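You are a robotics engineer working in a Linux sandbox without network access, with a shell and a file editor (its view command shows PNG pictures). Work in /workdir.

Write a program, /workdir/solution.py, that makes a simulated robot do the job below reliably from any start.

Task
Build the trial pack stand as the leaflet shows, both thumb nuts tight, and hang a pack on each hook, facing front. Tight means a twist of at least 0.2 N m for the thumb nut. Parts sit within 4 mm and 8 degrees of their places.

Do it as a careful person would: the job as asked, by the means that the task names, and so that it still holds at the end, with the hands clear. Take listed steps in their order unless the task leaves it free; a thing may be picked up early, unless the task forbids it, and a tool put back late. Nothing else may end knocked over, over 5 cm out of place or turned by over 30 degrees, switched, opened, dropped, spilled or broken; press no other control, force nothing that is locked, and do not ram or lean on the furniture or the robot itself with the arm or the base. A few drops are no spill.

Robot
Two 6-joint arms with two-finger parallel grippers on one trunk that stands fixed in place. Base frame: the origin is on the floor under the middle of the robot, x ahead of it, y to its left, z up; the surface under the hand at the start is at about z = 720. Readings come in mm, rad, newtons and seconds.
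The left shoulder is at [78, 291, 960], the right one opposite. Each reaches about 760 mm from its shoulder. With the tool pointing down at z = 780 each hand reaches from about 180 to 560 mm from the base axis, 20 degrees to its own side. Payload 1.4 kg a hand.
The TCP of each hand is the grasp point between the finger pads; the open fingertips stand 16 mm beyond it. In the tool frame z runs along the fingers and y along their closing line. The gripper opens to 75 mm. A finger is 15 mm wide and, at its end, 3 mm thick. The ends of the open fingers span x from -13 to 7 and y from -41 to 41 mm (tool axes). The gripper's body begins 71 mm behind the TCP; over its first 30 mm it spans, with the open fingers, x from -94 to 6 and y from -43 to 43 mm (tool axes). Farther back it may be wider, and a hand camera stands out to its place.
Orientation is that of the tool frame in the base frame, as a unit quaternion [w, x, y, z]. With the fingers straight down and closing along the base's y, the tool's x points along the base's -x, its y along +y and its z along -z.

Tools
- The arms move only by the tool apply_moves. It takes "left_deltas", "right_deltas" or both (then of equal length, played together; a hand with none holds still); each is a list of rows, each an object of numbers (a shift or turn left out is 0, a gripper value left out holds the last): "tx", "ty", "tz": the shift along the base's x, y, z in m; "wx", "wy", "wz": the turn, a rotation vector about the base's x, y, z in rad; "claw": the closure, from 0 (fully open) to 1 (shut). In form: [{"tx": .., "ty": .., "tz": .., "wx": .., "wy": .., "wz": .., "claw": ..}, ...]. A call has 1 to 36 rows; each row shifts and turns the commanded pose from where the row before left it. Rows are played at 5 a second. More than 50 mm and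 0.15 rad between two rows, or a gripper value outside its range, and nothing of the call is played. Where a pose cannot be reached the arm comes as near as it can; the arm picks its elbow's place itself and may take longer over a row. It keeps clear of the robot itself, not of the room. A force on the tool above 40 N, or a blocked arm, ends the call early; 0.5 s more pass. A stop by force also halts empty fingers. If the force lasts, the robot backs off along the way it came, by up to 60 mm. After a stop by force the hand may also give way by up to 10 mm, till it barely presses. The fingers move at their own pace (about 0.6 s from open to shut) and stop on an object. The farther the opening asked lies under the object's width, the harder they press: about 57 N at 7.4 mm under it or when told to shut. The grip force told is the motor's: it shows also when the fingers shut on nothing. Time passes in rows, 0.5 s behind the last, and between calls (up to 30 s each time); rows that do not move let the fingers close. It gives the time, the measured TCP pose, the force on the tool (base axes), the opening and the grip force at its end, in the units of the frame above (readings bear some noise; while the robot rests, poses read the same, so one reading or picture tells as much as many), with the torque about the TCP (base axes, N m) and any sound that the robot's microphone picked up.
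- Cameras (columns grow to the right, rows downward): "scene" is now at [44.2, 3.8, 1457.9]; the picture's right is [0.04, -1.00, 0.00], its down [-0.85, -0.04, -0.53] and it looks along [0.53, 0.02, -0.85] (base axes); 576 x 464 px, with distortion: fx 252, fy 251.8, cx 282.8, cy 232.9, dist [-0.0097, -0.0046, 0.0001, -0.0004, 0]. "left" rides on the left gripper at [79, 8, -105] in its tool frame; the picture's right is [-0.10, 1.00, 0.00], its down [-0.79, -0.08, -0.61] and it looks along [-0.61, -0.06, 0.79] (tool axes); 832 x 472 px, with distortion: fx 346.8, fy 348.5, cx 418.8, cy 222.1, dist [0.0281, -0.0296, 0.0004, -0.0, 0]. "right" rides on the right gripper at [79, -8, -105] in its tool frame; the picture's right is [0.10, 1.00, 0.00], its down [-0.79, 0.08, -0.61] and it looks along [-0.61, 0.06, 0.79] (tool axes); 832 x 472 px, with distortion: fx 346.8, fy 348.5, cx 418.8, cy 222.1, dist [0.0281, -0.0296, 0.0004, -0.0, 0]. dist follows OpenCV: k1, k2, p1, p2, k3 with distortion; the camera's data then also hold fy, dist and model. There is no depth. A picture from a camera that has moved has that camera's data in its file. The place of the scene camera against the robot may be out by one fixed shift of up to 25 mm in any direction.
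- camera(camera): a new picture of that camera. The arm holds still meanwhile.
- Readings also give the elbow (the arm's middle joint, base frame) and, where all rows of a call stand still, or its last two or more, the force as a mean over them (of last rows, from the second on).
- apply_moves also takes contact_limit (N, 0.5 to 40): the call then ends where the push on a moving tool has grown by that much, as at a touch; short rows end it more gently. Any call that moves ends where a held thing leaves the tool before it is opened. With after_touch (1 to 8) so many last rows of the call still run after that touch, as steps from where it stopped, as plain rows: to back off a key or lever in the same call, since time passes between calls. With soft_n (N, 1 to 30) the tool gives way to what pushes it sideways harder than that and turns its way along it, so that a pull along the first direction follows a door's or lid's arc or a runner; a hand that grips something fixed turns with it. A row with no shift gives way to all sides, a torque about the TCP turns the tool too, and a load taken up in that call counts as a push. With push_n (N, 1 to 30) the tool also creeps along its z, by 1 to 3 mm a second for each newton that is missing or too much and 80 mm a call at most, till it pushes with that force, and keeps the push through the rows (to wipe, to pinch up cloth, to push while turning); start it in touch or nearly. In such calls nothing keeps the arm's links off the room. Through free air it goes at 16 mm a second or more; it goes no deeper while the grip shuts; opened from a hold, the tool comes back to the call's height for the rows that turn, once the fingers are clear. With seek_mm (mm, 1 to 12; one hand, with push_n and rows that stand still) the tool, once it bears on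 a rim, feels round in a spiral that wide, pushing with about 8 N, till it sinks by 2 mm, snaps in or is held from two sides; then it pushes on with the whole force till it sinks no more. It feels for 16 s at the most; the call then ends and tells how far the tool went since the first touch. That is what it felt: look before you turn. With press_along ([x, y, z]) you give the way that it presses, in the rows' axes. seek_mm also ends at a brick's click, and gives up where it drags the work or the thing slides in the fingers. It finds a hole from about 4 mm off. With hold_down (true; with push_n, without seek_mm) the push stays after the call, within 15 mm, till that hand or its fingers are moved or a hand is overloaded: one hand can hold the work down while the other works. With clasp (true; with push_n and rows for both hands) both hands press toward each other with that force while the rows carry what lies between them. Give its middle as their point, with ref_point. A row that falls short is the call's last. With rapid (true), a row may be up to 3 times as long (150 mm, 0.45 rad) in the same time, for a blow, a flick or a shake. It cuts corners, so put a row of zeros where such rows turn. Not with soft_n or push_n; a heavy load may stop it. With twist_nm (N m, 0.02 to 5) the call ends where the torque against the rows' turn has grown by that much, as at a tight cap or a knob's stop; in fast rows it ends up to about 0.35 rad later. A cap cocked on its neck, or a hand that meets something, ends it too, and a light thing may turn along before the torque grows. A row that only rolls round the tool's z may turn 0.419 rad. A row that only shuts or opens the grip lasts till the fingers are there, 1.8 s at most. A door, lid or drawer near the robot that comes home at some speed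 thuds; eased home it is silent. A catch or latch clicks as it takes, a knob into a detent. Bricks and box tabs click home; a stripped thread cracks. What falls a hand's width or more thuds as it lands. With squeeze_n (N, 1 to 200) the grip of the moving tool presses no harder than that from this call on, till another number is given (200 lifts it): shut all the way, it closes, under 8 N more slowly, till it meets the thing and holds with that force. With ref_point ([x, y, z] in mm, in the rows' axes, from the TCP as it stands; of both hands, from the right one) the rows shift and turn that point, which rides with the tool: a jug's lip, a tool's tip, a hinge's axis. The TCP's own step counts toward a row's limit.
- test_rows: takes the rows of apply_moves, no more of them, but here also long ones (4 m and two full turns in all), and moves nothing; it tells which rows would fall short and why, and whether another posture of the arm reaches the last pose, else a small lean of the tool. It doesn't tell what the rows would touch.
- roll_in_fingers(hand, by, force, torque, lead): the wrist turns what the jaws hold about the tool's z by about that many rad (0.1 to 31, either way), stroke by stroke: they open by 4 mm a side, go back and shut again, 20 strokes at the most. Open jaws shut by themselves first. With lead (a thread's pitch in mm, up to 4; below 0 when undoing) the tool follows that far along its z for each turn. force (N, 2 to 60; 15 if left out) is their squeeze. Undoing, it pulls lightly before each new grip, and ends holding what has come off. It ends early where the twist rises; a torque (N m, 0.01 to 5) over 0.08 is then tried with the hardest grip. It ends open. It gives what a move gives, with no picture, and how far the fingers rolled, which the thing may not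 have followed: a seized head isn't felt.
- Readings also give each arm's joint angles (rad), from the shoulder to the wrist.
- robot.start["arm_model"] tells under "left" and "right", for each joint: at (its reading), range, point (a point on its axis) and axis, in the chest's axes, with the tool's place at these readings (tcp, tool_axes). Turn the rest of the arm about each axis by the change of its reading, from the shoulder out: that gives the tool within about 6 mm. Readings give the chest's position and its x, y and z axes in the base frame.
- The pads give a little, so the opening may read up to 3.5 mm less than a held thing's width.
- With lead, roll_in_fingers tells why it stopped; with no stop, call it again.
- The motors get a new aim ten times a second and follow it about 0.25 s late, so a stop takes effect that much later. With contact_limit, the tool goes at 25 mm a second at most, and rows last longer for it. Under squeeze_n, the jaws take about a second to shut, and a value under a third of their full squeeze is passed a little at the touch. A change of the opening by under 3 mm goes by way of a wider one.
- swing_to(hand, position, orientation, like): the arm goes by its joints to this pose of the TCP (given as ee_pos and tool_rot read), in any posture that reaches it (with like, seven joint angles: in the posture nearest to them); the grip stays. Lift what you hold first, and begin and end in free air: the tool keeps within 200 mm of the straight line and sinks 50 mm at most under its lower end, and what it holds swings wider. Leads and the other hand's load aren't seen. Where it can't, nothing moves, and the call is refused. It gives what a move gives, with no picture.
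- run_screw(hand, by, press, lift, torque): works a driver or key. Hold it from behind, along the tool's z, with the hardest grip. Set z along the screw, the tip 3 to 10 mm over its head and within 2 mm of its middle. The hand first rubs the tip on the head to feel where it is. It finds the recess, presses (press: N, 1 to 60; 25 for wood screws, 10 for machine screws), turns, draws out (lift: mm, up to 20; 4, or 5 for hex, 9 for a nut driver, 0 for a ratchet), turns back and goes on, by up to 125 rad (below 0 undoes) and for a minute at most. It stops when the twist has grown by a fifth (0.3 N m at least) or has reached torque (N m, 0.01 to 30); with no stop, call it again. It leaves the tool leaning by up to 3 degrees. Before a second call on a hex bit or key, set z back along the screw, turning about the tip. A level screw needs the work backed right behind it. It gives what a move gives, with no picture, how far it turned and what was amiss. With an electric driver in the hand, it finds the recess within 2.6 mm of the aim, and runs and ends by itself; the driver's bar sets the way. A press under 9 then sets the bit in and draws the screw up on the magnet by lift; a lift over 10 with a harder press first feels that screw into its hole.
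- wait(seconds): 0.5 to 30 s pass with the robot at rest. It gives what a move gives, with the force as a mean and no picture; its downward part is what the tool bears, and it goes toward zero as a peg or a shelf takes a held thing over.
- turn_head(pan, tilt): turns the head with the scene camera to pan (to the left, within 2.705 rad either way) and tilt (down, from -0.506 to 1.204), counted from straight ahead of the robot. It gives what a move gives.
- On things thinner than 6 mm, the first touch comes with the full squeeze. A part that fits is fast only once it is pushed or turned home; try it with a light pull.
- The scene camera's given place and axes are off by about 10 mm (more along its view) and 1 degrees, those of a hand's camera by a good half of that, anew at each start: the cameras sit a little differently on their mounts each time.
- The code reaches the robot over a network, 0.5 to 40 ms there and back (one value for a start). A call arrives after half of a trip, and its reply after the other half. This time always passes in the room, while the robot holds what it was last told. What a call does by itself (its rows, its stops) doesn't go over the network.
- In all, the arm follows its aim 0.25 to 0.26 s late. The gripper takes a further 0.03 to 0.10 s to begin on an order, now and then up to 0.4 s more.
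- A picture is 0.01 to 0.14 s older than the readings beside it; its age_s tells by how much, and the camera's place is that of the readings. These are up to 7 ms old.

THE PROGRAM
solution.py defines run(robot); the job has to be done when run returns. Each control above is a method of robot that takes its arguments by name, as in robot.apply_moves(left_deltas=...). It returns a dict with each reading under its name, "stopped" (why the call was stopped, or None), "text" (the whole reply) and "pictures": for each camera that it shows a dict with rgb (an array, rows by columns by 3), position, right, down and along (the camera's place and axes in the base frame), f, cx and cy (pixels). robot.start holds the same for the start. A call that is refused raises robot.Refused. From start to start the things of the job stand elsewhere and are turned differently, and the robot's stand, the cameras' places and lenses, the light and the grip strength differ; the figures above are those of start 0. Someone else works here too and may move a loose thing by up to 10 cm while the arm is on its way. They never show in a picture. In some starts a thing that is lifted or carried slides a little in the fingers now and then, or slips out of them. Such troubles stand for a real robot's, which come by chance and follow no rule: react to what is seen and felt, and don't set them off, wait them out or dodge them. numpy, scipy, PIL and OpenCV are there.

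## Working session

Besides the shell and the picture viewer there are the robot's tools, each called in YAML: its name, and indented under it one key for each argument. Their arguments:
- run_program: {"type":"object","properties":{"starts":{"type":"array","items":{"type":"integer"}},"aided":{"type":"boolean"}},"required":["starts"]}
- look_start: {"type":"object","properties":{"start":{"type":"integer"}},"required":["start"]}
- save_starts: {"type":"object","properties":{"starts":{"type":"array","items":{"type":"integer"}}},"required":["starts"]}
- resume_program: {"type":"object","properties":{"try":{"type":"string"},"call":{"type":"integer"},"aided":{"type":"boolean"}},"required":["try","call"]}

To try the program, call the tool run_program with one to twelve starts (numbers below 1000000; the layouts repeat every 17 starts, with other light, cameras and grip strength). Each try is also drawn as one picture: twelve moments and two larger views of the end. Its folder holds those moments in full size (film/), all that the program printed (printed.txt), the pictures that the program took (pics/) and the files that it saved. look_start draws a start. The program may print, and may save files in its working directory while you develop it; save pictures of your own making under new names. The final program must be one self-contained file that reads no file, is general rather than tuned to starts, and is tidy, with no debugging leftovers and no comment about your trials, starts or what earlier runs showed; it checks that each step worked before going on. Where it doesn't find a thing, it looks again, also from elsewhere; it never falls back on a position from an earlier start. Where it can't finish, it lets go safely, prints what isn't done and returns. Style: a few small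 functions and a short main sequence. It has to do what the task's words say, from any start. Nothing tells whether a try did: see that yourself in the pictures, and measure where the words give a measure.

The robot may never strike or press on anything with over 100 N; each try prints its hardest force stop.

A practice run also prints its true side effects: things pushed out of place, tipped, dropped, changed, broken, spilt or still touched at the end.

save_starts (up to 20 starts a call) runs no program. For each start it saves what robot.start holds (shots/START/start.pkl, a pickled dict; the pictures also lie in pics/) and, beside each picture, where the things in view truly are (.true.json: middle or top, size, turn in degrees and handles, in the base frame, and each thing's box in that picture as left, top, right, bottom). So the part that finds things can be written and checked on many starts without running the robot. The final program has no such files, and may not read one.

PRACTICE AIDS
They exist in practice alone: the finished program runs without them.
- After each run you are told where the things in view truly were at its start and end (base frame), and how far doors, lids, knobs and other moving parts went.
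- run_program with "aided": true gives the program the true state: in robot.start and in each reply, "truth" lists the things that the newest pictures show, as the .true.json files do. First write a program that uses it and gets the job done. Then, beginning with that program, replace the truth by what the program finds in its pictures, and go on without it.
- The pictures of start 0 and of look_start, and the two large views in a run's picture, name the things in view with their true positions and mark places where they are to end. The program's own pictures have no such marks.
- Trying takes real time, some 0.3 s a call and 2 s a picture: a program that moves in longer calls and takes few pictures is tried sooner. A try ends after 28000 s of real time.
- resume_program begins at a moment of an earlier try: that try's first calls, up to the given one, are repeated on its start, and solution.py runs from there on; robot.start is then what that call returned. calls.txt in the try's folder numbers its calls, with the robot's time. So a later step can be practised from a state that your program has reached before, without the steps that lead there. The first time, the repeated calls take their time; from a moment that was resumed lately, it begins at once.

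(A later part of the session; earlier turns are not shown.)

```bash
cd /workdir/dev; cat src/i_plan.py src/j_hands.py
```

```text
# ---------------------------------------------------------------- planning

HOP, STANDOFF = 6.0, 65.0
NUT_REACH, ROD_ROOM = 425.0, 370.0
NUT_HANDS = dict(zip(NUTS, SIDE))


def vacancy(things):
    """A map of how far each place is from the footprints of some things."""
    mask = np.ones(GRID.shape[:2], np.uint8)
    for shape, pose in things:
        cv2.fillConvexPoly(mask, cv2.convexHull(cells(apply(pose, shape.corners))[:, ::-1].copy()), 0)
    return depth_in(mask)


def cheapest_way(costs, goals, direct):
    """costs holds a row for the start, some for goals and the rest for places between, and a column for each grip.
    Gives the total and the hops as (from, grip, to)."""
    rows = np.arange(len(costs))
    onward, layers, ways = np.where((rows > 0) & (rows <= goals), 0, np.inf), [], []
    for hops in range(3):
        ends = (costs + onward[:, None]).argmin(0)
        totals = costs + (costs + onward[:, None]).min(0)
        layers.insert(0, (totals.argmin(1), ends))
        place, way = 0, []
        for grips, ends in layers:
            way.append((place, grips[place], ends[grips[place]]))
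            place = way[-1][2]
        ways += [(totals[0].min(), way)] if direct or hops else []
        onward = np.where(rows > goals, totals.min(1) + HOP, np.inf)
    return min(ways, key=lambda entry: entry[0])


def awkwardness(places):
    """How badly the base, at each place (x, y, yaw), stands for turning its nuts and for hanging its packs."""
    centre, spin = places[..., 0] + 1j * places[..., 1], np.exp(1j * places[..., 2] * DEG)
    cost = (np.angle(spin * 1j) / (25 * DEG)) ** 2
    for side in SIDE.values():
        stud = centre + spin * complex(-side * SOCKET_X, SOCKET_Y)
        tip = centre + spin * complex(-side * HOOK_PITCH, SOCKET_Y + ROD_TIP[1])
        cost += np.maximum(0, (abs(stud - complex(60, 300 * side)) - NUT_REACH) / 12) ** 2
        cost += np.maximum(0, (ROD_ROOM - tip.real) / 15) ** 2
    return cost


def flat(pose):
    return np.array([pose[0, 3], pose[1, 3], np.arctan2(pose[1, 0], pose[0, 0]) / DEG])


def on_table(place):
    return shift(place[0], place[1], TABLE) @ rz(place[2])


class Planner(Eyes):
    """Chooses hands, grips, places to put things aside and the way of the base."""

    def resting_places(self, name, keep_clear):
        kind = KINDS[name]
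        free = np.minimum(self.floor + 5, vacancy(self.obstacles(name, *SIDE) + keep_clear))
        spots = CHANCE.permutation(GRID[(free > 25) & (GRID[..., 0] < 580) & (np.abs(GRID[..., 1] - 80) < 400)])[:5000]
        places = (shift(*spot) @ rz(CHANCE.uniform(0, 360)) @ kind.rests[0] for spot in spots)
        return list(islice((place for place in places if on_map(free, apply(place, kind.shape.dots)).min() > 20), 250))

    def strain(self, hand, tools):
        """A cost that grows toward the joints' limits and as the arm is stretched, which makes it unsteady."""
        angles = self.joints(hand).reading_for(tools)
        slack, bend = leeway(angles), np.clip(angles[..., 2] - ELBOW_BEND, 0.1, np.pi / 2)
        return np.where(slack > LEEWAY, 0.1 / np.maximum(slack, LEEWAY) + 2 / np.sin(bend) - 2, np.inf)

    def grip_costs(self, grips, places, entry=shift(0, 0, 45), standoff=STANDOFF):
        """For each place the cost of each grip with the left hand, then with the right."""
        tools = places[:, None] @ np.array([grip.pose for grip in grips])
        lowest = (tools[..., 2, :3] @ gripper_shape(round(grips[0].opening)).corners.T).min(-1) + tools[..., 2, 3]
        costs = np.where(lowest > TABLE + 1.5, [grip.cost / 2 for grip in grips], np.inf)
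        stages = (tools, tools @ shift(0, 0, -standoff), entry @ tools)
        return np.hstack([costs + np.max([self.strain(hand, stage) for stage in stages], 0) for hand in SIDE])

    def tightness(self, name, grip, place, obstacles):
        """A cost that grows as the open hand comes near other things on its way to a grip."""
        bodies, own = [(gripper_shape(round(grip.opening)), EYE)], KINDS[name].shape
        room = 9.0
        for back in (0, 20, 40, STANDOFF):
            tool = place @ grip.pose @ shift(0, 0, -back)
            room = self.clearance(bodies, tool, obstacles, room, table=False)
            if room < 1.5 or gap(bodies[0][0], tool, own, place, 2) < 1.5:
                return np.inf
        return (9 - room) / 3

    def plan(self, name, goals, entry, keep_clear=None):
        """The first hop of the cheapest way for a part to one of its goals, which it enters from the pose entry.
        With keep_clear the part is only put aside. Gives the hand, the grip, the pose and whether that is a goal."""
        grips, obstacles = KINDS[name].grips, self.obstacles(name, *SIDE)
        places = np.array([self.pose(name), *goals, *self.resting_places(name, keep_clear or [])])
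        costs = self.grip_costs(grips, places)
        checked = np.zeros(costs.shape, bool)
        costs[1:len(goals) + 1] = self.grip_costs(grips, np.array(goals), entry, 25) + [
            0 if grip.fits and NUT_HANDS.get(name, hand) == hand else np.inf for hand in SIDE for grip in grips]
        if self.frames[name].parent in SIDE:
            nearest = min(grips, key=lambda grip: size(untwist(self.frames[name].local @ grip.pose)))
            costs[0] = [0 if grip is nearest and self.held(hand) == name else np.inf for hand in SIDE for grip in grips]
            checked[0] = True
        for _ in range(1500):
            total, way = cheapest_way(costs, len(goals), keep_clear is None)
            fresh = [(row, column) for start, column, end in way for row in (start, end) if not checked[row, column]]
            if total == np.inf:
                break
            if not fresh:
                _, column, end = way[0]
                return list(SIDE)[column // len(grips)], grips[column % len(grips)], places[end], end <= len(goals)
            row, column = fresh[0]
            grip, twins = grips[column % len(grips)], [column % len(grips), column % len(grips) + len(grips)]
            if row == 0 or row > len(goals):
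                costs[row, twins] += self.tightness(name, grip, places[row], obstacles + (keep_clear or []) * bool(row))
            elif keep_clear is None:
                costs[row, twins] += sum(self.tightness(name, grip, place, obstacles) for place in (places[row], entry @ places[row]))
            checked[row, twins] = True
            costs += 0.02 * ~checked
        raise Setback(f'there is no way to take the {name} to its place')

    def base_way(self):
        """Places (x, y, yaw) along which the base can be dragged to where the whole job is within reach."""
        start, riders = flat(self.pose('base')), self.family('base') + self.family('holder')
        fixed = np.minimum(np.minimum(self.room, self.floor + 20), vacancy([(HOLDER.shape, self.pose('holder'))]))
        rim = BASE.shape.dots[BASE.shape.dots[:, 2] == 0][::2, :2] @ [1, 1j]
        loose = {name: apply(self.pose(name), KINDS[name].shape.dots[::len(KINDS[name].shape.dots) // 12])[:, :2] @ [1, 1j]
                 for name in self.parts if name not in riders}

        def ways(plans):
            corners = np.concatenate([np.broadcast_to(start, plans[:, :1].shape), plans], 1)
            return np.linspace(corners[:, :-1], corners[:, 1:], 13, axis=2)[:, :, 1:].reshape(len(plans), -1, 3)

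        def costs(way):
            centre, spin = (way[..., 0] + 1j * way[..., 1])[..., None], np.exp(1j * way[..., 2:] * DEG)
            points = centre + spin * rim
            room = on_map(fixed, np.stack([points.real, points.imag], -1)).min(2)
            cost = (np.maximum(0, 22 - room) ** 2).mean(1) / 25 + (np.maximum(0, 25 - room[:, -1]) / 10) ** 2
            cost += np.abs(np.diff(points, axis=1, prepend=[[complex(*start[:2]) + np.exp(1j * start[2] * DEG) * rim]] * len(way))).max(2).sum(1) / 300
            for name, dots in loose.items():
                local = (dots - centre) / spin
                apart = np.maximum(abs(local.real) - 140, abs(local.imag) - 60).min((1, 2))
                cost += np.clip((28 - apart) / 10, 0, 1) * (3 if name in HOOKS else 0.8)
            return cost + awkwardness(way[:, -1])

        found = []
        for yaw in [yaw for yaw in (-450, -90, 270) if abs(yaw - start[2]) < 230] * 2:
            mean, deviation = np.linspace(start, (410, 30, yaw), 4)[1:], np.tile([50.0, 60, 35], (3, 1))
            for _ in range(25):
                plans = CHANCE.normal(mean, deviation, (120, 3, 3))
                elite = plans[np.argsort(costs(ways(plans)))[:14]]
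                mean, deviation = elite.mean(0), 0.5 * deviation + 0.5 * elite.std(0)
            found.append(ways(mean[None]))
        return min(found, key=lambda way: costs(way)[0])[0]

    def stroke(self, way):
        """The hand and the grip on a socket that drag the base farthest along a way, and the number of places."""
        places = np.array([self.pose('base')] + [on_table(place) for place in way])
        obstacles, best = self.obstacles('base', *SIDE), (0, None, None, 0)
        costs = self.grip_costs(BASE.grips, places)
        reaches = np.cumprod(costs < np.inf, 0).sum(0) - 1
        merits = reaches - np.where(np.arange(len(places))[:, None] <= reaches, costs, 0).max(0)
        for column in np.argsort(-merits):
            grip, merit = BASE.grips[column % len(BASE.grips)], merits[column]
            if merit <= best[0]:
                break
            merit -= self.tightness('base', grip, places[0], self.obstacles('base', *SIDE) + self.riders('base'))
            bodies, count = [(gripper_shape(round(grip.opening)), EYE)], 0
            while merit > best[0] and count < reaches[column] and self.clearance(bodies, places[count + 1] @ grip.pose, obstacles, 9) > 8:
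                count += 1
            if merit - reaches[column] + count > best[0]:
                best = (merit - reaches[column] + count, list(SIDE)[column // len(BASE.grips)], grip, count)
        if not best[3]:
            raise Setback('the base cannot be gripped')
        return best[1:]

    def riders(self, name):
        return [(KINDS[part].shape, self.pose(part)) for part in self.family(name)[1:]]


# ---------------------------------------------------------------- taking and leaving things

class Hands(Planner):
    """Takes parts up, carries them and lets them go."""

    def grasp(self, name, hand, grip):
        """Shuts a hand on a part, looking twice on the way."""
        self.park(OTHER[hand])
        self.travel(hand, self.pose(name) @ grip.pose @ shift(0, 0, -STANDOFF), grip.opening)
        for back in (27, 0):
            if name not in self.look(hand):
                self.sure -= set(self.family(name) + [self.frames[name].parent])
                self.withdraw(hand, 40 - back)
                raise Setback(f'the {name} is not where it was')
            self.glide(hand, self.pose(name) @ grip.pose @ shift(0, 0, -back), tolerance=0.8 + back / 20)
        self.jaws(hand, 0, squeeze_n=KINDS[name].squeeze)
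        if not -4.5 < self.openings[hand] - grip.width < 1.5:
            self.loosen(name, SHIFTED)
            self.sure.discard(name)
            self.let_go(hand, grip)
            raise Setback(f'the fingers did not close on the {name} as they should')

    def pick_up(self, name, hand, grip):
        self.grasp(name, hand, grip)
        pads = self.pose(hand) @ grip.centre
        askew = untwist(inv(pads) @ self.pose(name) @ grip.pose @ grip.centre)
        pose = pads @ twist(askew * [1, 0, 1, 0, 1, 0]) @ inv(grip.pose @ grip.centre)
        self.place(name, hand, pose, spread(1.2, 0.3, 1.2, 0.7, 2, 0.7), pads)
        self.grips[hand] = grip
        self.glide(hand, shift(0, 0, 45) @ self.pose(hand), leg=16, rounds=0)
        self.check_load(hand)

    def allow_slide(self, hand, shifted, turned, sunk):
        """Allows for a part having shifted, turned and sunk between the pads, by some mm and degrees."""
        name, pads = self.held(hand), self.pose(hand) @ self.grips[hand].centre
        down = sunk * np.r_[pads[2, :3] * [1, 0, 1], 0, 0, 0]
        self.loosen(name, spread(shifted, shifted / 10, shifted, turned / 10, turned, turned / 10) + np.outer(down, down), pads)

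    def check_load(self, hand):
        """Looks at a part in the hand; tells whether it could be made out."""
        name = self.held(hand)
        if self.openings[hand] < self.grips[hand].width - 4.5:
            self.lose(name)
            raise Setback(f'the {name} has slipped out of the hand')
        for amount in (1, 2, 3):
            self.allow_slide(hand, amount, 3 * amount, 6 * amount)
            if name in self.look(hand):
                return True
        return False

    def lose(self, name):
        """Takes a part to have fallen down."""
        self.place(name, 'table', shift(*self.pose(name)[:2, 3], TABLE) @ KINDS[name].rests[0], SHIFTED)
        self.sure.discard(name)

    def tool_for(self, hand, pose):
        """Where a hand has to be for the part in it to be at a pose."""
        return pose @ inv(self.frames[self.held(hand)].local)

    def withdraw(self, hand, distance):
        self.play(hand, [np.r_[-distance * self.pose(hand)[:3, 2], 0, 0, 0]], pace=15)

    def let_go(self, hand, grip):
        self.jaws(hand, grip.opening, squeeze_n=200)
        self.withdraw(hand, 50)

    def set_down(self, hand, place):
        name = self.held(hand)
        self.travel(hand, self.tool_for(hand, shift(0, 0, 40) @ place))
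        self.check_load(hand)
        resting = self.tool_for(hand, place)
        self.glide(hand, shift(0, 0, 4) @ resting, tolerance=1.2)
        self.play(hand, [[0, 0, -5.5, 0, 0, 0]], pace=3)
        self.place(name, 'table', place, spread(3, 3, 0.3, 0.2, 0.2, 3))
        self.let_go(hand, self.grips[hand])
        if name not in self.look(hand):
            self.sure.discard(name)
            raise Setback(f'the {name} is not where it was put')

    def unload(self, hand):
        """Puts what a hand holds down wherever there is room."""
        name = self.held(hand)
        places = sorted(self.resting_places(name, []), key=lambda place: float(self.strain(hand, self.tool_for(hand, place))))
        for place in places[:30]:
            if self.tightness(name, self.grips[hand], place, self.obstacles(hand)) < np.inf:
                with suppress(Blocked):
                    return self.set_down(hand, place)

    def take(self, name, goals, entry, keep_clear=None):
        """Has a part in a hand for the next hop of its way. Gives the hand, the hop's end and whether that is a goal."""
        held = name in map(self.held, SIDE)
        if not held:
            self.find(name)
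        hand, grip, place, last = self.plan(name, goals, entry, keep_clear)
        if not held:
            self.pick_up(name, hand, grip)
        self.park(OTHER[hand])
        return hand, place, last

    def fetch(self, name, seat, entry):
        """Takes a part so that it can be fitted at its seat, putting it down and taking it anew if need be."""
        for _ in range(4):
            hand, place, last = self.take(name, [seat @ twin for twin in KINDS[name].twins], seat @ entry @ inv(seat))
            if last:
                self.swap(name, inv(place) @ seat)
                return hand
            self.set_down(hand, place)
        raise Setback(f'the {name} cannot be gripped as it has to be')

    def put_aside(self, name, goals, keep_clear):
        self.set_down(*self.take(name, goals, EYE, keep_clear)[:2])

    def drag_base(self, way):
        """Drags the base along a way by one of its sockets, watching how it twists between the fingers."""
        hand, grip, count = self.stroke(way)
        self.grasp('base', hand, grip)
        offset = inv(on_table(flat(self.pose('base')))) @ self.pose(hand)
        led = lambda: on_table(flat(self.pose(hand) @ inv(offset)))
        for place in way[:count][::-1][::4][::-1]:
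            lag = inv(led()) @ on_table(flat(self.pose('base')))
            stopped = self.play(hand, [self.miss(hand, shift(0, 0, 1) @ on_table(place) @ inv(lag) @ offset)], pace=12)
            self.place('base', 'table', led() @ lag, spread(2, 2, 0.5, 0.3, 0.3, 3), shift(*self.pose(hand)[:3, 3]))
            if stopped or 'base' not in self.look(hand):
                break
        self.loosen('base', SHIFTED)
        self.let_go(hand, grip)
        self.sure.discard('base')
        self.find('base')
        return way[count:] if norm((flat(self.pose('base')) - way[count - 1])[:2]) < 20 else []
```

```bash
cd /workdir/dev; cat src/k_fit.py src/l_job.py; cat tail.py; cat script.py; cat lg; cat lib.py
```

```text
# ---------------------------------------------------------------- fitting parts together

SEATS = {**{name: ('base', shift(x, SOCKET_Y, SOCKET_FLOOR)) for name, x in zip(POSTS, (-SOCKET_X, SOCKET_X))},
         'bar': ('base', shift(0, SOCKET_Y, SOCKET_FLOOR + SHOULDER)),
         **{name: (post, shift(0, 0, SHOULDER + BAR_HEIGHT)) for name, post in zip(NUTS, POSTS)},
         **{name: ('bar', shift(x, 0, BAR_HEIGHT)) for name, x in zip(HOOKS, (-HOOK_PITCH, 0, HOOK_PITCH))},
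         **{name: (hook, shift(0, -30, ROD_Z + 3.3 - HOLE_TOP)) for name, hook in zip(PACKS, HOOKS)}}
ENTRIES = {**dict.fromkeys(POSTS + ['bar'], shift(0, 0, 42)), **dict.fromkeys(NUTS, shift(0, 0, 18)),
           **dict.fromkeys(HOOKS, shift(0, 0, 32)), **dict.fromkeys(PACKS, shift(0, -45, 8))}
ASIDE = [(0, 0), (0, 0), (0, 0), (1, 0), (-1, 0), (0, 1), (0, -1), (0, 0), (1, 1), (-1, -1), (1, -1), (-1, 1)]
SNUG, TIGHT = 0.15, 0.27

# A point of a held part, the point of another part that it has to meet, and how the held part leans meanwhile.
Mate = namedtuple('Mate', 'name point target mouth lean', defaults=[EYE])


def finished(name, base):
    """The pose that a part has in the finished stand."""
    return base if name == 'base' else finished(SEATS[name][0], base) @ SEATS[name][1]


def seated(name):
    return Mate(name, (0, 0, 0), SEATS[name][0], SEATS[name][1][:3, 3])


class Fitter(Hands):
    """Leads a held part into its seat; where there is little play, the other hand's camera watches."""

    def seat(self, name):
        return self.pose(SEATS[name][0]) @ SEATS[name][1]

    def offset(self, name):
        return inv(self.seat(name)) @ self.pose(name)

    def apart(self, mate):
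        """Where the held point is against the one it has to meet, in the seat's axes."""
        way = apply(self.pose(mate.name), mate.point) - apply(self.pose(mate.target), mate.mouth)
        return way @ self.seat(mate.name)[:3, :3]

    def doubt(self, mate):
        """The level direction in which a mate is least well known, and the deviation in it."""
        carry = self.pose(mate.name)[:2, :3] @ adjoint(shift(*-np.array(mate.point)))[:3]
        variances, directions = np.linalg.eigh(carry @ self.relative(mate.name, mate.target)[1] @ carry.T)
        return np.r_[directions[:, 1], 0], np.sqrt(variances[1])

    def present(self, hand):
        """Holds a part before its seat and makes sure that the stand is still where it was."""
        name = self.held(hand)
        self.travel(hand, self.tool_for(hand, self.seat(name) @ shift(*15 * unit(ENTRIES[name][:3, 3])) @ ENTRIES[name]))
        self.check_load(hand)
        if 'base' in self.missed and not self.seen & set(self.family('base')):
            self.sure.discard('base')
            raise Setback('the base is not where it was')

    def bring(self, name):
        hand = self.fetch(name, self.seat(name), ENTRIES[name])
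        self.present(hand)
        return hand

    def watch(self, hand, mate):
        """Has the other hand look at a mate from the side, across the direction that is least well known."""
        gripper, witness = gripper_shape(round(self.grips[hand].opening)), OTHER[hand]
        home = self.tool_for(hand, self.seat(mate.name))
        avoid = [(gripper, home @ shift(0, 0, -back)) for back in (0, 50)]
        before = np.inf
        for _ in range(3):
            point, (axis, deviation) = apply(self.pose(mate.target), mate.mouth), self.doubt(mate)
            if self.watched == mate[:4] and not 0.6 < deviation < 0.85 * before:
                break
            before = deviation if self.watched else np.inf
            self.allow_slide(hand, *((0.05, 0.15) if self.watched else (2.5, 1.5)), 6)
            seen = self.peer(witness, point, lambda rays: 3 * abs(rays[:, 2] + 0.4) + 5 * (rays @ axis) ** 2,
                             backs=(50, 80, 120, 170), avoid=avoid)
            if seen is None or not seen & {mate.target, 'base'}:
                self.sure.discard('base')
                raise Setback(f'the seat of the {mate.name} is not to be seen')
            if mate.name not in seen:
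                self.check_load(hand)
            self.watched = mate[:4]
        for _ in range(3):
            if self.meets_other_arm(hand, [self.miss(hand, home)]):
                self.withdraw(witness, 25)

    def glance(self, hand, askew=0.1, both=True):
        """Takes in a picture from the watching hand, if there is one, and one from the holding hand."""
        name = self.held(hand)
        stand = [name, *(self.family('base') if name in HOOKS + PACKS else ['base', 'bar', *POSTS])]
        self.allow_slide(hand, askew, 3 * askew, 2)
        seen = self.look(OTHER[hand] if self.watched else hand, stand)
        if name not in seen and not self.check_load(hand) and name not in self.look(OTHER[hand], stand):
            raise Setback(f'the {name} cannot be made out in the hand')
        if name in seen and both and self.watched:
            self.look(hand, stand)

    def steer(self, hand, mate, way, gain, **options):
        """Moves the held point by a way in the seat's axes, and turns the part about it if it is well out of line."""
        seat, point = self.seat(mate.name), apply(self.pose(mate.name), mate.point)
        askew = between(self.pose(mate.name), seat @ mate.lean)[3:]
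        askew *= gain * max(0, 1 - 0.6 * DEG / norm(askew))
        goal = shift(*point + seat[:3, :3] @ way) @ twist(np.r_[0, 0, 0, askew]) @ shift(*-point) @ self.pose(hand)
        self.insist(self.play(hand, [self.miss(hand, goal)], **options))

    def lead(self, hand, mate, place, tolerance=1.0):
        """Takes the held point to a place against the other one."""
        for gain in (0.9, 0.7, 0.7, 0.7):
            if norm(place - self.apart(mate)) > tolerance:
                self.steer(hand, mate, gain * (place - self.apart(mate)), gain, pace=8)

    def sink(self, hand, mate, height, aside=(0, 0), gain=0.5, press=7.0):
        """Lowers the held point to a height in even steps, which keep the joints' friction steady.
        Ends early when the hand trails its command by press mm; gives how far it trails."""
        behind = 0.0
        while (apart := self.apart(mate))[2] > height + 1.5 and behind < press:
            self.steer(hand, mate, np.r_[gain * (aside - apart[:2]), -3.5], gain)
            behind += 3.5 + self.apart(mate)[2] - apart[2]
        return max(0, behind)

    def engage(self, hand, mate, lift=18.0, depth=3.5, alone=0):
        """Gets the held point past the mouth. If it bears on a rim instead, the hand lifts it and tries again.
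        So many tries are made alone before the other hand comes to watch."""
        for attempt, aside in enumerate(ASIDE):
            if attempt >= alone:
                self.watch(hand, mate)
            self.sink(hand, mate, 6, aside, gain=0.7, press=20)
            self.glance(hand)
            behind = self.sink(hand, mate, -3.5 - depth, aside)
            self.glance(hand, 0.4, both=False)
            if self.apart(mate)[2] < -depth:
                return
            if mate.target in POSTS:
                self.loosen(mate.target, spread(0, 0, 0, 0.5, 0.5, 0))
            self.steer(hand, mate, (*aside, lift + behind) - self.apart(mate), 1, pace=8)
            self.glance(hand, 0.3)
        raise Setback(f'the {mate.name} does not go into its seat')

    def release(self, hand, play):
        """Lets a part go in its seat, where it has some play, and checks that it stays there."""
        name, witness = self.held(hand), self.watched and OTHER[hand]
        self.place(name, SEATS[name][0], self.seat(name), play, self.seat(name))
        self.let_go(hand, self.grips[hand])
        self.watched = None
        if name not in self.look(hand) | (self.look(witness) if witness else set()) and not self.examine(name):
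            self.lose(name)
            raise Setback(f'the {name} has not stayed in its seat')

    def fit_post(self, name):
        hand = self.bring(name)
        self.engage(hand, seated(name)._replace(mouth=(*SEATS[name][1][:2, 3], SOCKET_TOP + 1)))
        self.sink(hand, seated(name), 3)
        self.release(hand, spread(0.4, 0.4, 6, 0.7, 0.7, 1.5))

    def fit_bar(self, name):
        """Sets one eye over its stud, then the other."""
        hand = self.bring(name)
        eyes = [Mate(name, (x, 0, 0), post, (0, 0, STUD_TOP)) for x, post in zip((-SOCKET_X, SOCKET_X), POSTS)]
        eyes.sort(key=lambda eye: -norm(apply(self.frames[name].local, eye.point)))
        for _ in range(4):
            waiting = [eye for eye in eyes if self.apart(eye)[2] > -2.5]
            if waiting:
                lean = ry(np.sign(waiting[0].point[0]) * (4 if waiting == eyes else -3))
                self.engage(hand, waiting[0]._replace(lean=lean), 18 if waiting == eyes else 8)
        self.sink(hand, seated(name), 2, gain=0.7)
        self.glance(hand)
        self.release(hand, spread(2, 2, 3, 1.5, 1, 1))

    def sweep(self, hand, name, tool):
        """Joint angles that take a tool, given in the frame of a nut's seat, clockwise round the stud."""
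        seat = finished(name, self.pose('base'))
        angles = np.array([self.angles_for(hand, seat @ rz(yaw) @ tool) for yaw in range(0, 360, 8)])
        angles = angles[np.argsort(angles[:, 5])]
        within = (leeway(angles) > 0.08) & (angles[:, 2] > ELBOW_BEND + 17 * DEG)
        runs = np.flatnonzero(np.diff(np.r_[0, within, 0])).reshape(-1, 2)
        if within.sum() < 6:
            raise Setback(f'the {name} cannot be turned where the base stands')
        return angles[slice(*max(runs, key=np.ptp))]

    def roll(self, hand, path, **options):
        """Runs through the part of a sweep that lies ahead of the wrist."""
        ahead = (path[:, 5] - self.joints(hand).angles[5]) * (path[-1, 5] - path[0, 5]) > 0
        return self.follow(hand, path[ahead] if ahead.any() else path[-1:], **options)

    def start_nut(self, name):
        """Sets a nut on its stud and gives it its first turn before letting go."""
        hand = self.fetch(name, self.seat(name), ENTRIES[name])
        start = self.joints(hand).true_pose(self.sweep(hand, name, ENTRIES[name] @ inv(self.frames[name].local))[2])
        self.swap(name, rz(flat(inv(start @ self.frames[name].local) @ self.seat(name))[2]))
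        self.present(hand)
        self.engage(hand, seated(name)._replace(mouth=(0, 0, STUD_TOP)), 12, 1.2)
        self.watched = None
        self.park(OTHER[hand])
        self.roll(hand, self.sweep(hand, name, shift(0, 0, 5) @ inv(self.frames[name].local)), twist_nm=SNUG)
        self.place(name, SEATS[name][0], self.seat(name) @ shift(0, 0, 5.5), spread(0.3, 0.3, 1.5, 1, 1, 1))

    def twist_read(self, hand):
        return self.reply[hand + '_wrist_torque'][2]

    def twist_on(self, hand, wanted):
        """Turns on in small steps until the wrist's torque reads as wanted; gives the highest reading."""
        highest = 0.0
        for _ in range(14):
            if highest < wanted:
                self.play(hand, [[0, 0, 0, 0, 0, -2.5 * DEG]])
                highest = max(highest, self.twist_read(hand))
        return highest

    def fit_nut(self, name):
        """Turns a nut down stroke by stroke till it stops the hand, then measures the twist that it takes."""
        hand, stopped, twist_borne, friction = NUT_HANDS[name], None, 0.0, [0.12]
        over = lambda height: self.sweep(hand, name, aimed_at((0, 0, max(0, self.offset(name)[2, 3]) + height), 0, 0))
        if self.frames[name].parent == SEATS[name][0]:
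            self.park(OTHER[hand])
            self.travel(hand, shift(0, 0, 40) @ self.joints(hand).true_pose(over(21)[0]), 39)
            self.look(hand)
            self.glide(hand, self.joints(hand).true_pose(over(21)[0]), tolerance=1.5)
        else:
            self.start_nut(name)
        for _ in range(4 + 360 // len(over(21))):
            self.jaws(hand, 39)
            self.insist(self.roll(hand, over(21)[::-1]))
            self.loosen(name, spread(0, 0, 0.7, 0, 0, 0))
            self.look(hand)
            self.jaws(hand, 0, squeeze_n=200)
            if abs(self.openings[hand] - 26) > 3:
                self.lose(name)
                raise Setback(f'the {name} has come off')
            if stopped and (twist_borne := self.twist_on(hand, np.median(friction) + TIGHT + 0.07) - np.median(friction)) > TIGHT:
                break
            stopped = self.roll(hand, over(18), twist_nm=SNUG) or self.twist_read(hand) > np.median(friction) + SNUG
            friction += [] if stopped else [self.twist_read(hand)]
        self.jaws(hand, 39)
        self.withdraw(hand, 40)
        self.look(hand)
        if twist_borne <= TIGHT or self.offset(name)[2, 3] > 2.5:
            raise Setback(f'the {name} has not come tight')
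        print(f'The {name} is tight: it bears {twist_borne:.2f} N m.')
        self.tight.add(name)

    def fit_hook(self, name):
        """Sets a hook over the bar and pushes it down between its stops."""
        hand = self.bring(name)
        self.engage(hand, seated(name)._replace(point=(0, 0, -19)), alone=2)
        self.sink(hand, seated(name), -8, press=10)
        self.glance(hand, 0.4)
        self.release(hand, spread(1.5, 0.3, 1.5, 2, 2, 1))

    def fit_pack(self, name):
        """Leads the hole in a pack's tab over the raised tip of the rod and on to the rod's middle."""
        hand, hole = self.bring(name), Mate(name, (0, 0, 80), SEATS[name][0], ROD_TIP)
        for place in ((0, -14, 0), (0, -6, 0), (0, 4, -1.5), (0, 13, -5)):
            self.lead(hand, hole, place)
            self.glance(hand, 0.3)
        if self.apart(hole)[1] < 7:
            raise Setback(f'the rod has missed the hole of the {name}')
        self.lead(hand, seated(name), (0, 0, 4), 1.5)
        self.lead(hand, seated(name), (0, 0, 0.5), 1.5)
        self.glance(hand, 0.3)
        self.release(hand, spread(1.5, 4, 1, 4, 3, 4))


# ---------------------------------------------------------------- the job

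class Job(Fitter):
    """The steps of the leaflet, each checked and, if need be, tried again."""

    def __init__(self, robot):
        super().__init__(robot)
        self.grips, self.watched, self.tight = {}, None, set()

    def set_base(self):
        """Brings the base to where both arms can work on it, after clearing its way."""
        self.find('base')
        for tolerance in (3, 3, 5, 8):
            now = awkwardness(flat(self.pose('base')))
            way = self.base_way() if now > tolerance else None
            if way is None or now < awkwardness(way[-1]) + tolerance:
                return
            swept = [(BASE.shape, on_table(place)) for place in way[::-2]]
            stand = [(KINDS[name].shape, finished(name, swept[0][1])) for name in POSTS]
            for name in ['bar'] + NUTS + PACKS + HOOKS:
                near = on_map(vacancy(swept), apply(self.pose(name), KINDS[name].shape.dots)).min() < 16
                if near and self.frames[name].parent == 'table' or self.frames[name].parent in SIDE:
                    self.put_aside(name, [finished(name, swept[0][1]) @ twin for twin in KINDS[name].twins], swept[::2] + stand)
            while len(way):
                way = self.drag_base(way)
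        raise Setback('the base has not got to its place')

    def done(self, name):
        if name not in self.parts or self.frames[name].parent != SEATS[name][0]:
            return False
        x, y, z, *angles = np.abs(untwist(self.offset(name)))
        if name in NUTS:
            return name in self.tight
        if name in PACKS:
            return y < 18 and max(x, z) < 8 and norm(angles) < 20 * DEG
        return z < 3 and max(x, y) < (8 if name == 'bar' else 3.5) and norm(angles) < 8 * DEG

    def fit(self, name):
        self.find('base')
        if not self.done(name):
            getattr(self, 'fit_' + name.split()[-1])(name)
        if not self.done(name) and not (self.examine(name) and self.done(name)):
            raise Setback(f'the {name} does not sit as it should')

    def recover(self):
        """Gets the hands clear after a setback; a held part is drawn out of its seat but kept."""
        self.watched = None
        for hand in sorted(SIDE, key=lambda hand: bool(self.held(hand))):
            with suppress(Setback):
                name = self.held(hand)
                if name:
                    self.check_load(hand)
                    if norm(self.offset(name)[:3, 3]) < norm(ENTRIES[name][:3, 3]):
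                        self.glide(hand, self.tool_for(hand, self.seat(name) @ ENTRIES[name]), leg=12, rounds=1)
            if not self.held(hand) and self.clearance(self.bodies(hand), self.pose(hand), self.obstacles(hand)) < 15:
                self.jaws(hand, min(75, self.openings[hand] + 14), squeeze_n=200)
                self.withdraw(hand, 40)

    def persist(self, step, *arguments):
        """Does a step, with some new tries after setbacks."""
        for tries_left in reversed(range(6)):
            try:
                return step(*arguments)
            except Setback as setback:
                print(f'Setback: {setback}.')
                self.recover()
                if not tries_left:
                    raise

    def inspect(self):
        """Looks at the stand from the front; a pack that does not hang there any more is to be hung anew."""
        stand = self.pose('bar') @ shift(0, -30, -30)
        self.park('right')
        seen = self.peer('left', stand[:3, 3], lambda rays: -5 * rays @ stand[:3, :3] @ (0, 0.85, -0.5), backs=(120, 170))
        for name in PACKS:
            if name not in (seen or ()) and not self.examine(name):
                self.lose(name)

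    def finish(self):
        """Empties the hands, gets them clear and tells how things stand."""
        for hand in SIDE:
            with suppress(Setback):
                if self.held(hand):
                    self.persist(self.unload, hand)
            with suppress(Setback):
                self.park(hand)
        left_over = [name for name in SEATS if not self.done(name)]
        print(f'Not done: {", ".join(left_over)}.' if left_over else 'The stand is built and the packs hang on it.')


def run(robot):
    job = Job(robot)
    with suppress(Setback):
        for step in (job.survey, job.take_stock, job.set_base):
            job.persist(step)
        for name in SEATS:
            job.persist(job.fit, name)
        job.persist(job.inspect)
        for name in PACKS:
            job.persist(job.fit, name)
    job.finish()


# ======== development tail
import pickle as _pk, time as _tm, os as _os, sys as _sys, traceback as _tb
exec(open('/workdir/dev/dbg.py').read())
np.set_printoptions(precision=1,suppress=True,linewidth=220)
_LOG=open('log.txt','w',buffering=1);_T0=_tm.time()
def log(*a): print(*a,file=_LOG)
class Proxy:
    def __init__(s,r): s.r=r;s.n=0;s.start=r.start;s.Refused=r.Refused;s.truth={};s.last=r.start
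    def __getattr__(s,k):
        f=getattr(s.r,k)
        def g(**kw):
            o=f(**kw);s.n+=1
            if k=='test_rows':
                if 'other arm' in o['text']: log('   TEST',o['text'][:200])
                return o
            if k=='camera':
                if 'truth' in o: s.truth=o['truth']
                s.pic=o['pictures'][kw['camera']];return o
            s.last=o;h='left' if 'left_deltas' in kw or kw.get('hand')=='left' else 'right'
            rows=kw.get(h+'_deltas',[]);d=[sum(r.get(a,0) for r in rows)*(1000 if a[0]=='t' else 57.3) for a in('tx','ty','tz','wx','wy','wz')]
            log(f"    #{s.n} {k[:5]} {h[0]} n{len(rows)} {np.array(d)}",{a:b for a,b in kw.items() if 'deltas' not in a and a!='hand'} or '',o.get(h+'_ee_pos'),'F',o.get(h+'_ft_force'),'w',o.get(h+'_width'),'Tz',o.get(h+'_wrist_torque',[0,0,0])[2],o.get(h+'_grasp_force'),o.get('stopped') or '',*[f'{a}={b}' for a,b in o.items() if 'sound' in a or 'heard' in a])
            return o
        return g
def _wrap(cls,name,show=None):
    f=getattr(cls,name)
    def g(self,*a,**k):
        log(f'{_tm.time()-_T0:.0f}s #{self.robot.n} {name}',*[x if isinstance(x,str) else f'grip(p{x.pitch} w{x.width} b{x.centre[2,3]:.0f})' if isinstance(x,Grip) else x[:3,3] if getattr(x,'shape',0)==(4,4) else '' for x in a])
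        try: r=f(self,*a,**k)
        except Setback as e:
            if not getattr(e,'told',0): log('  !!',name,e);e.told=1
            raise
        if show: log('   ->',show(r))
        return r
    setattr(cls,name,g)
for _c,_ns in ((Arms,'travel'),(Eyes,'examine locate survey take_stock'),(Planner,'plan base_way'),(Fitter,'present watch engage release start_nut'),(Job,'fit recover set_base inspect'),(Hands,'grasp check_load set_down fetch put_aside drag_base let_go')):
    for _n in _ns.split(): _wrap(_c,_n)
_gl=Fitter.glance
def _glance(self,hand,*a,**k): _gl(self,hand,*a,**k);_mate(self,'GLANCE')
Fitter.glance=_glance
def _mate(self,tag):
    m=getattr(self,'_m',None)
    if m: log('  ',tag,self.apart(m),untwist(self.offset(m.name))[3:]/DEG,'sd %.2f'%self.doubt(m)[1],*([terr(self,m.name,m.target)] if tag!=' step' and self.robot.truth else []))
_st=Fitter.steer;_wa=Fitter.watch;_pe=Eyes.peer
def _steer(self,hand,mate,*a,**k): self._m=mate;_st(self,hand,mate,*a,**k);_mate(self,' step')
def _watch(self,hand,mate,*a,**k): self._m=mate;_wa(self,hand,mate,*a,**k)
def _peer(self,hand,point,*a,**k):
    r=_pe(self,hand,point,*a,**k)
    if r is not None:
        d=point-self.pose(hand+' camera')[:3,3];log('   ray az %.0f el %.0f d %.0f'%(np.arctan2(d[1],d[0])/DEG,np.arcsin(d[2]/norm(d))/DEG,norm(d)))
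        if self.held(OTHER[hand]): _mate(self,'WATCH')
    return r
Fitter.steer=_steer;Fitter.watch=_watch;Eyes.peer=_peer
_wrap(Fitter,'sink',lambda r:round(r,1));_wrap(Eyes,'spot',str);_wrap(Arms,'glide',lambda r:round(r,2))
_oa=World.observe_all
def _observe_all(self,view,names):
    sc=_oa(self,view,names);n=self.robot.n
    log(f'   #{n} {view.camera}',' '.join(f"{k.split()[0][:3]}{k.split()[-1][0]}:{'-' if v is None else int(v*100)}" for k,v in sc.items()))
    cv2.imwrite(f'ov_{n:04d}.jpg',overlay(self,view,list(sc),scores=sc)[...,::-1],[1,88])
    return sc
World.observe_all=_observe_all
def checkpoint(job,tag):
    d=dict(job.__dict__);p=d.pop('robot');d['reply']={k:v for k,v in d['reply'].items() if k!='pictures'};d['view']=d['_m']=d['watched']=d['scene']=None
    fr={k:(type(f).__name__,f.__dict__) for k,f in d.pop('frames').items()};gr={h:g.__dict__ for h,g in d.pop('grips').items()}
    _pk.dump((p.n,d,fr,gr),open(f'ck_{p.n:04d}.pkl','wb'));log(f'==== checkpoint {tag} call {p.n}')
def restore(job,f):
    n,d,fr,gr=_pk.load(open(f,'rb'));job.__dict__.update(d);job.robot.n=n;job.frames={}
    for k,(t,dd) in fr.items(): o=object.__new__(globals()[t]);o.__dict__.update(dd);job.frames[k]=o
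    for h,dd in gr.items(): o=object.__new__(Grip);o.__dict__.update(dd);job.grips[h]=o
    job.read(job.robot.start)
    for k in('tight','seen','missed'): job.__dict__.setdefault(k,set())
_fi=Job.fit;_rc=Job.recover
def _fit(self,name): checkpoint(self,name);_fi(self,name);cmp(self,name);rel(self,name)
def _recover(self): checkpoint(self,'setback');_rc(self)
Job.fit=_fit;Job.recover=_recover
def rel(job,name): log('REL',name,untwist(job.offset(name))*[1,1,1,57.3,57.3,57.3],'sd',np.sqrt(np.diag(job.relative(name,SEATS[name][0])[1]))*[1,1,1,57.3,57.3,57.3])
def state(job):
    for n in job.parts: T=job.pose(n);log(f'  {n:12s} on {job.frames[n].parent:10s}',apply(T,KINDS[n].shape.middle),round(yaw_of(T),1),'tilt',round(np.degrees(np.arccos(min(1,T[2,2]))),1),n in job.sure)
_run=run
def whole(job,*steps):
    with suppress(Setback):
        for step in steps: checkpoint(job,step);job.persist(getattr(job,step))
        for name in SEATS:
            if not job.done(name): job.persist(job.fit,name)
        job.persist(job.inspect)
        for name in PACKS:
            if not job.done(name): job.persist(job.fit,name)
    job.finish()
def run(robot):
    job=Job(Proxy(robot))
    try: exec(open('/workdir/dev/script.py').read(),{**globals(),'job':job,'robot':job.robot})
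    except Exception as e: log(_tb.format_exc());print('FAILED',repr(e));checkpoint(job,'failed')
    state(job);print('calls',job.robot.n,'time',round(_tm.time()-_T0))
def cmp(job,*names):
    TN={'stand base':['base'],'parts holder':['holder'],'crossbar':['bar'],'thumb nut':NUTS,'stand post':POSTS,'display hook':HOOKS,'vitamin d pack':PACKS[:1],'probiotic pack':PACKS[1:2],'melatonin pack':PACKS[2:]}
    for n in names:
        T=job.pose(n);m=apply(T,KINDS[n].shape.middle)
        c=[t for t in job.robot.truth if n in TN.get(t['name'],[])]
        if c:
            t=min(c,key=lambda t:norm(m-t['centre']));log('   TRUE',n,t['centre'],t.get('yaw'),t.get('tilt'),'err',m-t['centre'],round(yaw_of(T),1))

_TN={'stand base':['base'],'parts holder':['holder'],'crossbar':['bar'],'thumb nut':NUTS,'stand post':POSTS,'display hook':HOOKS,'vitamin d pack':PACKS[:1],'probiotic pack':PACKS[1:2],'melatonin pack':PACKS[2:]}
def terr(job,a,b):
    e=[]
    for n in (a,b):
        m=apply(job.pose(n),KINDS[n].shape.middle);c=[t for t in job.robot.truth if n in _TN.get(t['name'],[])]
        if not c: return ''
        e.append(min((m-t['centre'] for t in c),key=norm))
    return 'ERR '+str((e[0]-e[1])@job.pose('base')[:3,:3])
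whole(job,'survey','take_stock','set_base')
#!/bin/sh
# lg RUN [from-regex]: compact log
grep -v '^    #[0-9]* apply\| on table \| on holder \|^  File\|~~\|^    [a-z]' /workdir/runs/$1*/log.txt | sed -n "/${2:-.}/,\$p" | sed 's/  */ /g; s/^[0-9]*s //; s/ camera//' | grep -v ' glide \|^ -> [0-9.]*$' | cut -c1-${3:-150}
import glob as _g,os as _o
_d=_o.path.dirname(_o.path.abspath(__file__))
for _f in sorted(_g.glob(_d+'/src/*.py')): exec(compile(open(_f).read(),_f,'exec'))
exec(open(_d+'/dbg.py').read())
def offline(f):
    import pickle
    n,d,fr,gr=pickle.load(open(f,'rb'));job=object.__new__(Job);job.__dict__.update(d);job.frames={};job.grips={}
    for k,(t,dd) in fr.items(): o=object.__new__(globals()[t]);o.__dict__.update(dd);job.frames[k]=o
    for h,dd in gr.items(): o=object.__new__(Grip);o.__dict__.update(dd);job.grips[h]=o
    return job
```

```bash
cd /workdir/dev; ls /workdir/runs | tail -6; ls /workdir/runs/042_start0* | head -30; ls /workdir/runs/042_start0*/pics | sed -n '1,5p;$p'; grep -n "checkpoint" /workdir/runs/042_start0*/log.txt; cat dbg.py | head -60
```

```text
040_start2
041_start2
042_start0
042_start1
042_start3
042_start5
calls.txt
ck_0000.pkl
ck_0022.pkl
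ck_0036.pkl
ck_0214.pkl
ck_0302.pkl
ck_0445.pkl
ck_0504.pkl
ck_0561.pkl
ck_0615.pkl
ck_0619.pkl
ck_0656.pkl
ck_0660.pkl
ck_0697.pkl
ck_0701.pkl
ck_0737.pkl
ck_0740.pkl
ck_0776.pkl
ck_0779.pkl
ck_0781.pkl
film
film.png
log.txt
ov_0011.jpg
ov_0014.jpg
ov_0019.jpg
ov_0022.jpg
ov_0025.jpg
ov_0030.jpg
ov_0033.jpg
000_left.json
000_left.png
000_right.json
000_right.png
000_scene.json
847_left.png
1:==== checkpoint survey call 0
42:==== checkpoint take_stock call 22
66:==== checkpoint set_base call 36
332:==== checkpoint setback call 214
459:==== checkpoint setback call 302
655:==== checkpoint setback call 445
658:==== checkpoint left post call 445
768:==== checkpoint right post call 504
871:==== checkpoint bar call 561
970:==== checkpoint setback call 615
979:==== checkpoint bar call 619
1051:==== checkpoint setback call 656
1060:==== checkpoint bar call 660
1132:==== checkpoint setback call 697
1141:==== checkpoint bar call 701
1211:==== checkpoint setback call 737
1219:==== checkpoint bar call 740
1289:==== checkpoint setback call 776
1297:==== checkpoint bar call 779
1304:==== checkpoint setback call 781
import pickle,time,json,glob,sys,os
np.set_printoptions(precision=1,suppress=True,linewidth=200)
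TN={'stand base':['base'],'parts holder':['holder'],'crossbar':['bar'],'thumb nut':NUTS,'stand post':POSTS,'display hook':HOOKS,'vitamin d pack':PACKS[:1],'probiotic pack':PACKS[1:2],'melatonin pack':PACKS[2:]}
def truth_of(s):
    th={}
    for c in['scene','left','right']:
        for t in json.load(open(f'/workdir/shots/{s%17}/pics/000_{c}.true.json'))['things']: th[(t['name'],tuple(t['centre']))]=t
    out={}
    for k,t in sorted(th.items(),key=lambda e:-e[0][1][1]):
        for n in TN.get(t['name'],[]):
            if n not in out: out[n]=t;break
    if 'holder' not in out:
        T=true_pose('left post',out['left post'])@inv(IN_HOLDER['left post']);out['holder']=dict(centre=list(apply(T,HOLDER.shape.middle)),yaw=out['left post']['yaw'],tilt=0)
    return out
def true_pose(n,t): return shift(*t['centre'])@rz(t['yaw'])@shift(*-KINDS[n].shape.middle-[0,0,1.5*(n=='base')])
def yaw_of(T): return np.degrees(np.arctan2(T[1,0],T[0,0]))
def overlay(w,view,names=None,scale=1,scores=None,gamma=.8,upright=True):
    im=(255*np.clip(view.image/235,0,1)**gamma).astype(np.uint8)
    if scale!=1: im=cv2.resize(im,None,fx=scale,fy=scale,interpolation=cv2.INTER_CUBIC)
    for n in (w.parts if names is None else names):
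        sh=fingers_shape(round(w.openings[n],1)) if n in SIDE else KINDS[n].shape;C=inv(w.pose(view.camera))@w.pose(n)
        i=view.visible(sh,C,[] if n in SIDE else w.screens(view,[n]))[0];sc=(scores or {}).get(n,1)
        for p in (view.project(apply(C,sh.points[i]))+.5)*scale-.5: cv2.circle(im,(int(p[0]*16),int(p[1]*16)),10,(0,255,0) if sc and sc>=SEEN else (255,0,255),-1,cv2.LINE_AA,4)
    return np.ascontiguousarray(im[::-1,::-1]) if view.size[0]==832 and upright else im
def sheet(ims,cols,name='/tmp/a.png',labels=None):
    h=max(i.shape[0] for i in ims);w=max(i.shape[1] for i in ims);W=np.zeros((h*((len(ims)+cols-1)//cols),w*cols,3),np.uint8)
    for k,i in enumerate(ims):
        W[k//cols*h:k//cols*h+i.shape[0],k%cols*w:k%cols*w+i.shape[1]]=i
        cv2.putText(W,str(labels[k] if labels else k),(k%cols*w+3,k//cols*h+14),0,.5,(255,255,0),1)
    cv2.imwrite(name,W[...,::-1])
```

```bash
cd /workdir/dev; sed -n '935,975p' /workdir/runs/042_start0*/log.txt | cut -c1-210; sed -n '1035,1052p' /workdir/runs/042_start0*/log.txt | cut -c1-210; cat ovs.py
```

```text
    step [ 0.  -0.5  7.3] [-0.4  3.6 -0. ] sd 3.15
   -> 1.1
   #600 right camera basb:88 barb:62 lefp:66 rigp:73
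   #601 left camera basb:89 barb:62 lefp:55
   GLANCE [-0.1 -0.4  7.2] [-0.4  3.6 -0. ] sd 2.24 ERR [0.2 0.2 1.2]
1168s #601 sink left   
    #602 apply l n1 [ 0.1 -0.1 -3.5  0.   0.  -0. ]  [474.9, 106.3, 923.9] F [9.8, -2.7, -0.4] w 5.4 Tz -0.02 56.7 
    step [-0.   0.1  3.9] [-0.4  3.6 -0. ] sd 2.20
    #603 apply l n1 [-0.1  0.  -3.5  0.   0.  -0. ]  [474.5, 106.9, 919.7] F [6.2, -1.4, -0.1] w 5.4 Tz -0.04 56.9 
    step [-0.5 -0.5 -0.3] [-0.5  3.6 -0.1] sd 2.17
    #604 apply l n1 [ 0.1 -0.3 -3.5  0.  -0.   0. ]  [474.9, 106.2, 917.4] F [5.3, -1.2, 0.5] w 5.4 Tz -0.03 57.2 
    step [ 0.   0.5 -2.5] [-0.3  3.5  0. ] sd 2.15
    #605 apply l n1 [-0.3  0.1 -3.5  0.   0.  -0. ]  [473.9, 106.4, 911.9] F [8.6, -1.8, 0.1] w 5.4 Tz -0.02 56.6 
    step [ 0.1 -0.7 -8. ] [-0.5  3.6  0. ] sd 2.09
   -> 0
   #606 right camera basb:87 barb:64 lefp:57 rigp:69
   GLANCE [ 0.3 -0.7 -8.2] [-0.6  3.6  0. ] sd 1.87 ERR [0.2 0.6 0.9]
1172s #606 engage left  
1172s #606 watch left 
1172s #606 travel right [373.2 126.5 931.5] 
    #608 apply r n28 [-62.4 237.2   9.9   5.3 -40.6 -81.5]  [366.7, 137.9, 945.8] F [-2.7, -6.1, -0.7] w 74.8 Tz 0.05 0.1 
   #609 right camera barb:86 orap:87 lefp:70 blup:64
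   ray az 18 el -5 d 247
   WATCH [ 1.9 -1.7  6.7] [-0.6  3.7  0. ] sd 0.83 ERR [1.5 0.7 0.4]
1181s #609 travel right [321.2 112.8 938.4] 
    #611 apply r n2 [-54.  -12.2   7.3   0.4   0.4   0. ]  [312.5, 126.2, 952.9] F [2.0, 7.0, -1.6] w 74.8 Tz 0.09 0.1 
   #612 right camera barb:92 orap:84 lefp:72 blup:63 rigp:-
   ray az 17 el -6 d 303
   WATCH [ 1.8 -1.6  6.9] [-0.7  3.7 -0.1] sd 0.64 ERR [1.4 0.6 0.5]
1185s #612 travel right [523.9  -4.2 938.4] 
    #614 apply r n34 [ 214.2 -125.6   -3.2   13.8   36.6   79.3]  [531.1, 0.5, 954.5] F [-11.1, -2.6, -1.6] w 74.8 Tz 0.04 0.1 
   #615 right camera lefp:37 barb:22 orap:0
   ray az 108 el -7 d 303
   WATCH [ 1.8 -1.6  7.1] [-0.7  3.7 -0.1] sd 0.65 ERR [1.4 0.6 0.7]
  !! watch the seat of the bar is not to be seen
==== checkpoint setback call 615
1198s #615 recover
1198s #615 check_load left
   #616 left camera holh:78 basb:92 firh:70 barb:57 lefp:73
1204s #616 glide left [471.1 117.5 919.8]
    #617 apply l n1 [ 0.7  0.8  5.9 -1.7  0.2 -0.1]  [476.6, 108.2, 918.0] F [-1.9, 0.6, -3.0] w 5.4 Tz 0.02 57.0 
    step [2.8 0.7 1.3] [-0.1  2.5 -0. ] sd 0.78
    #651 apply l n1 [-0.1  1.3 -2.   0.4 -0.1  0. ]  [475.4, 105.4, 915.5] F [5.0, -0.4, 0.6] w 5.4 Tz 0.0 57.0 
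    step [ 1.4  0.3 -2.7] [-0.1  3.2 -0.1] sd 0.80
    #652 apply l n1 [-0.1  0.7 -3.1  0.1 -0.   0. ]  [474.7, 108.3, 911.2] F [9.7, -2.4, 1.1] w 5.4 Tz -0.02 57.0 
    step [-1.4 -1.  -8.5] [-0.2  3.6 -0.1] sd 0.85
   -> 2.4
   #653 right camera barb:80 basb:75 lefp:66 rigp:66
   GLANCE [-1.  -0.4 -8. ] [-0.2  3.4  0.1] sd 0.85 ERR [0.1 0.2 1.6]
1256s #653 engage left  
1256s #653 watch left 
1256s #653 travel right [523.8  -4.2 938.4] 
    #655 apply r n19 [165.9  86.3  -3.4  13.1   3.2  91.3]  [529.2, 0.3, 955.2] F [-11.6, -1.7, -1.3] w 74.8 Tz -0.03 0.0 
   #656 right camera lefp:35 barb:27 orap:0
   ray az 108 el -7 d 303
   WATCH [ 0.1 -1.4  5.1] [-0.3  3.7  0. ] sd 0.67 ERR [0.7 1.2 0.8]
  !! watch the seat of the bar is not to be seen
==== checkpoint setback call 656
1267s #656 recover
import sys,cv2,numpy as np,glob
R=glob.glob(f'/workdir/runs/{sys.argv[1]}*')[0]
ims=[]
for a in sys.argv[2:]:
    p=a.split(':');im=cv2.imread(f'{R}/ov_{int(p[0]):04d}.jpg')
    if len(p)>1:
        x,y,s=map(float,p[1].split(','));w,h=416/s,354/s;x0=int(np.clip(x-w/2,0,832-w));y0=int(np.clip(y-h/2,0,472-h))
        im=cv2.resize(im[y0:y0+int(h),x0:x0+int(w)],(416,354),interpolation=cv2.INTER_CUBIC)
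    else: im=cv2.resize(im,(624,354),interpolation=cv2.INTER_AREA)
    cv2.putText(im,p[0],(3,14),0,.5,(0,255,255),1);ims.append(im)
rows=[[]]
for im in ims:
    if sum(i.shape[1] for i in rows[-1])+im.shape[1]>1250: rows.append([])
    rows[-1].append(im)
W=max(sum(i.shape[1] for i in r) for r in rows)
cv2.imwrite('/tmp/a.png',np.vstack([np.pad(np.hstack(r),((0,0),(0,W-sum(i.shape[1] for i in r)),(0,0))) for r in rows]))
```

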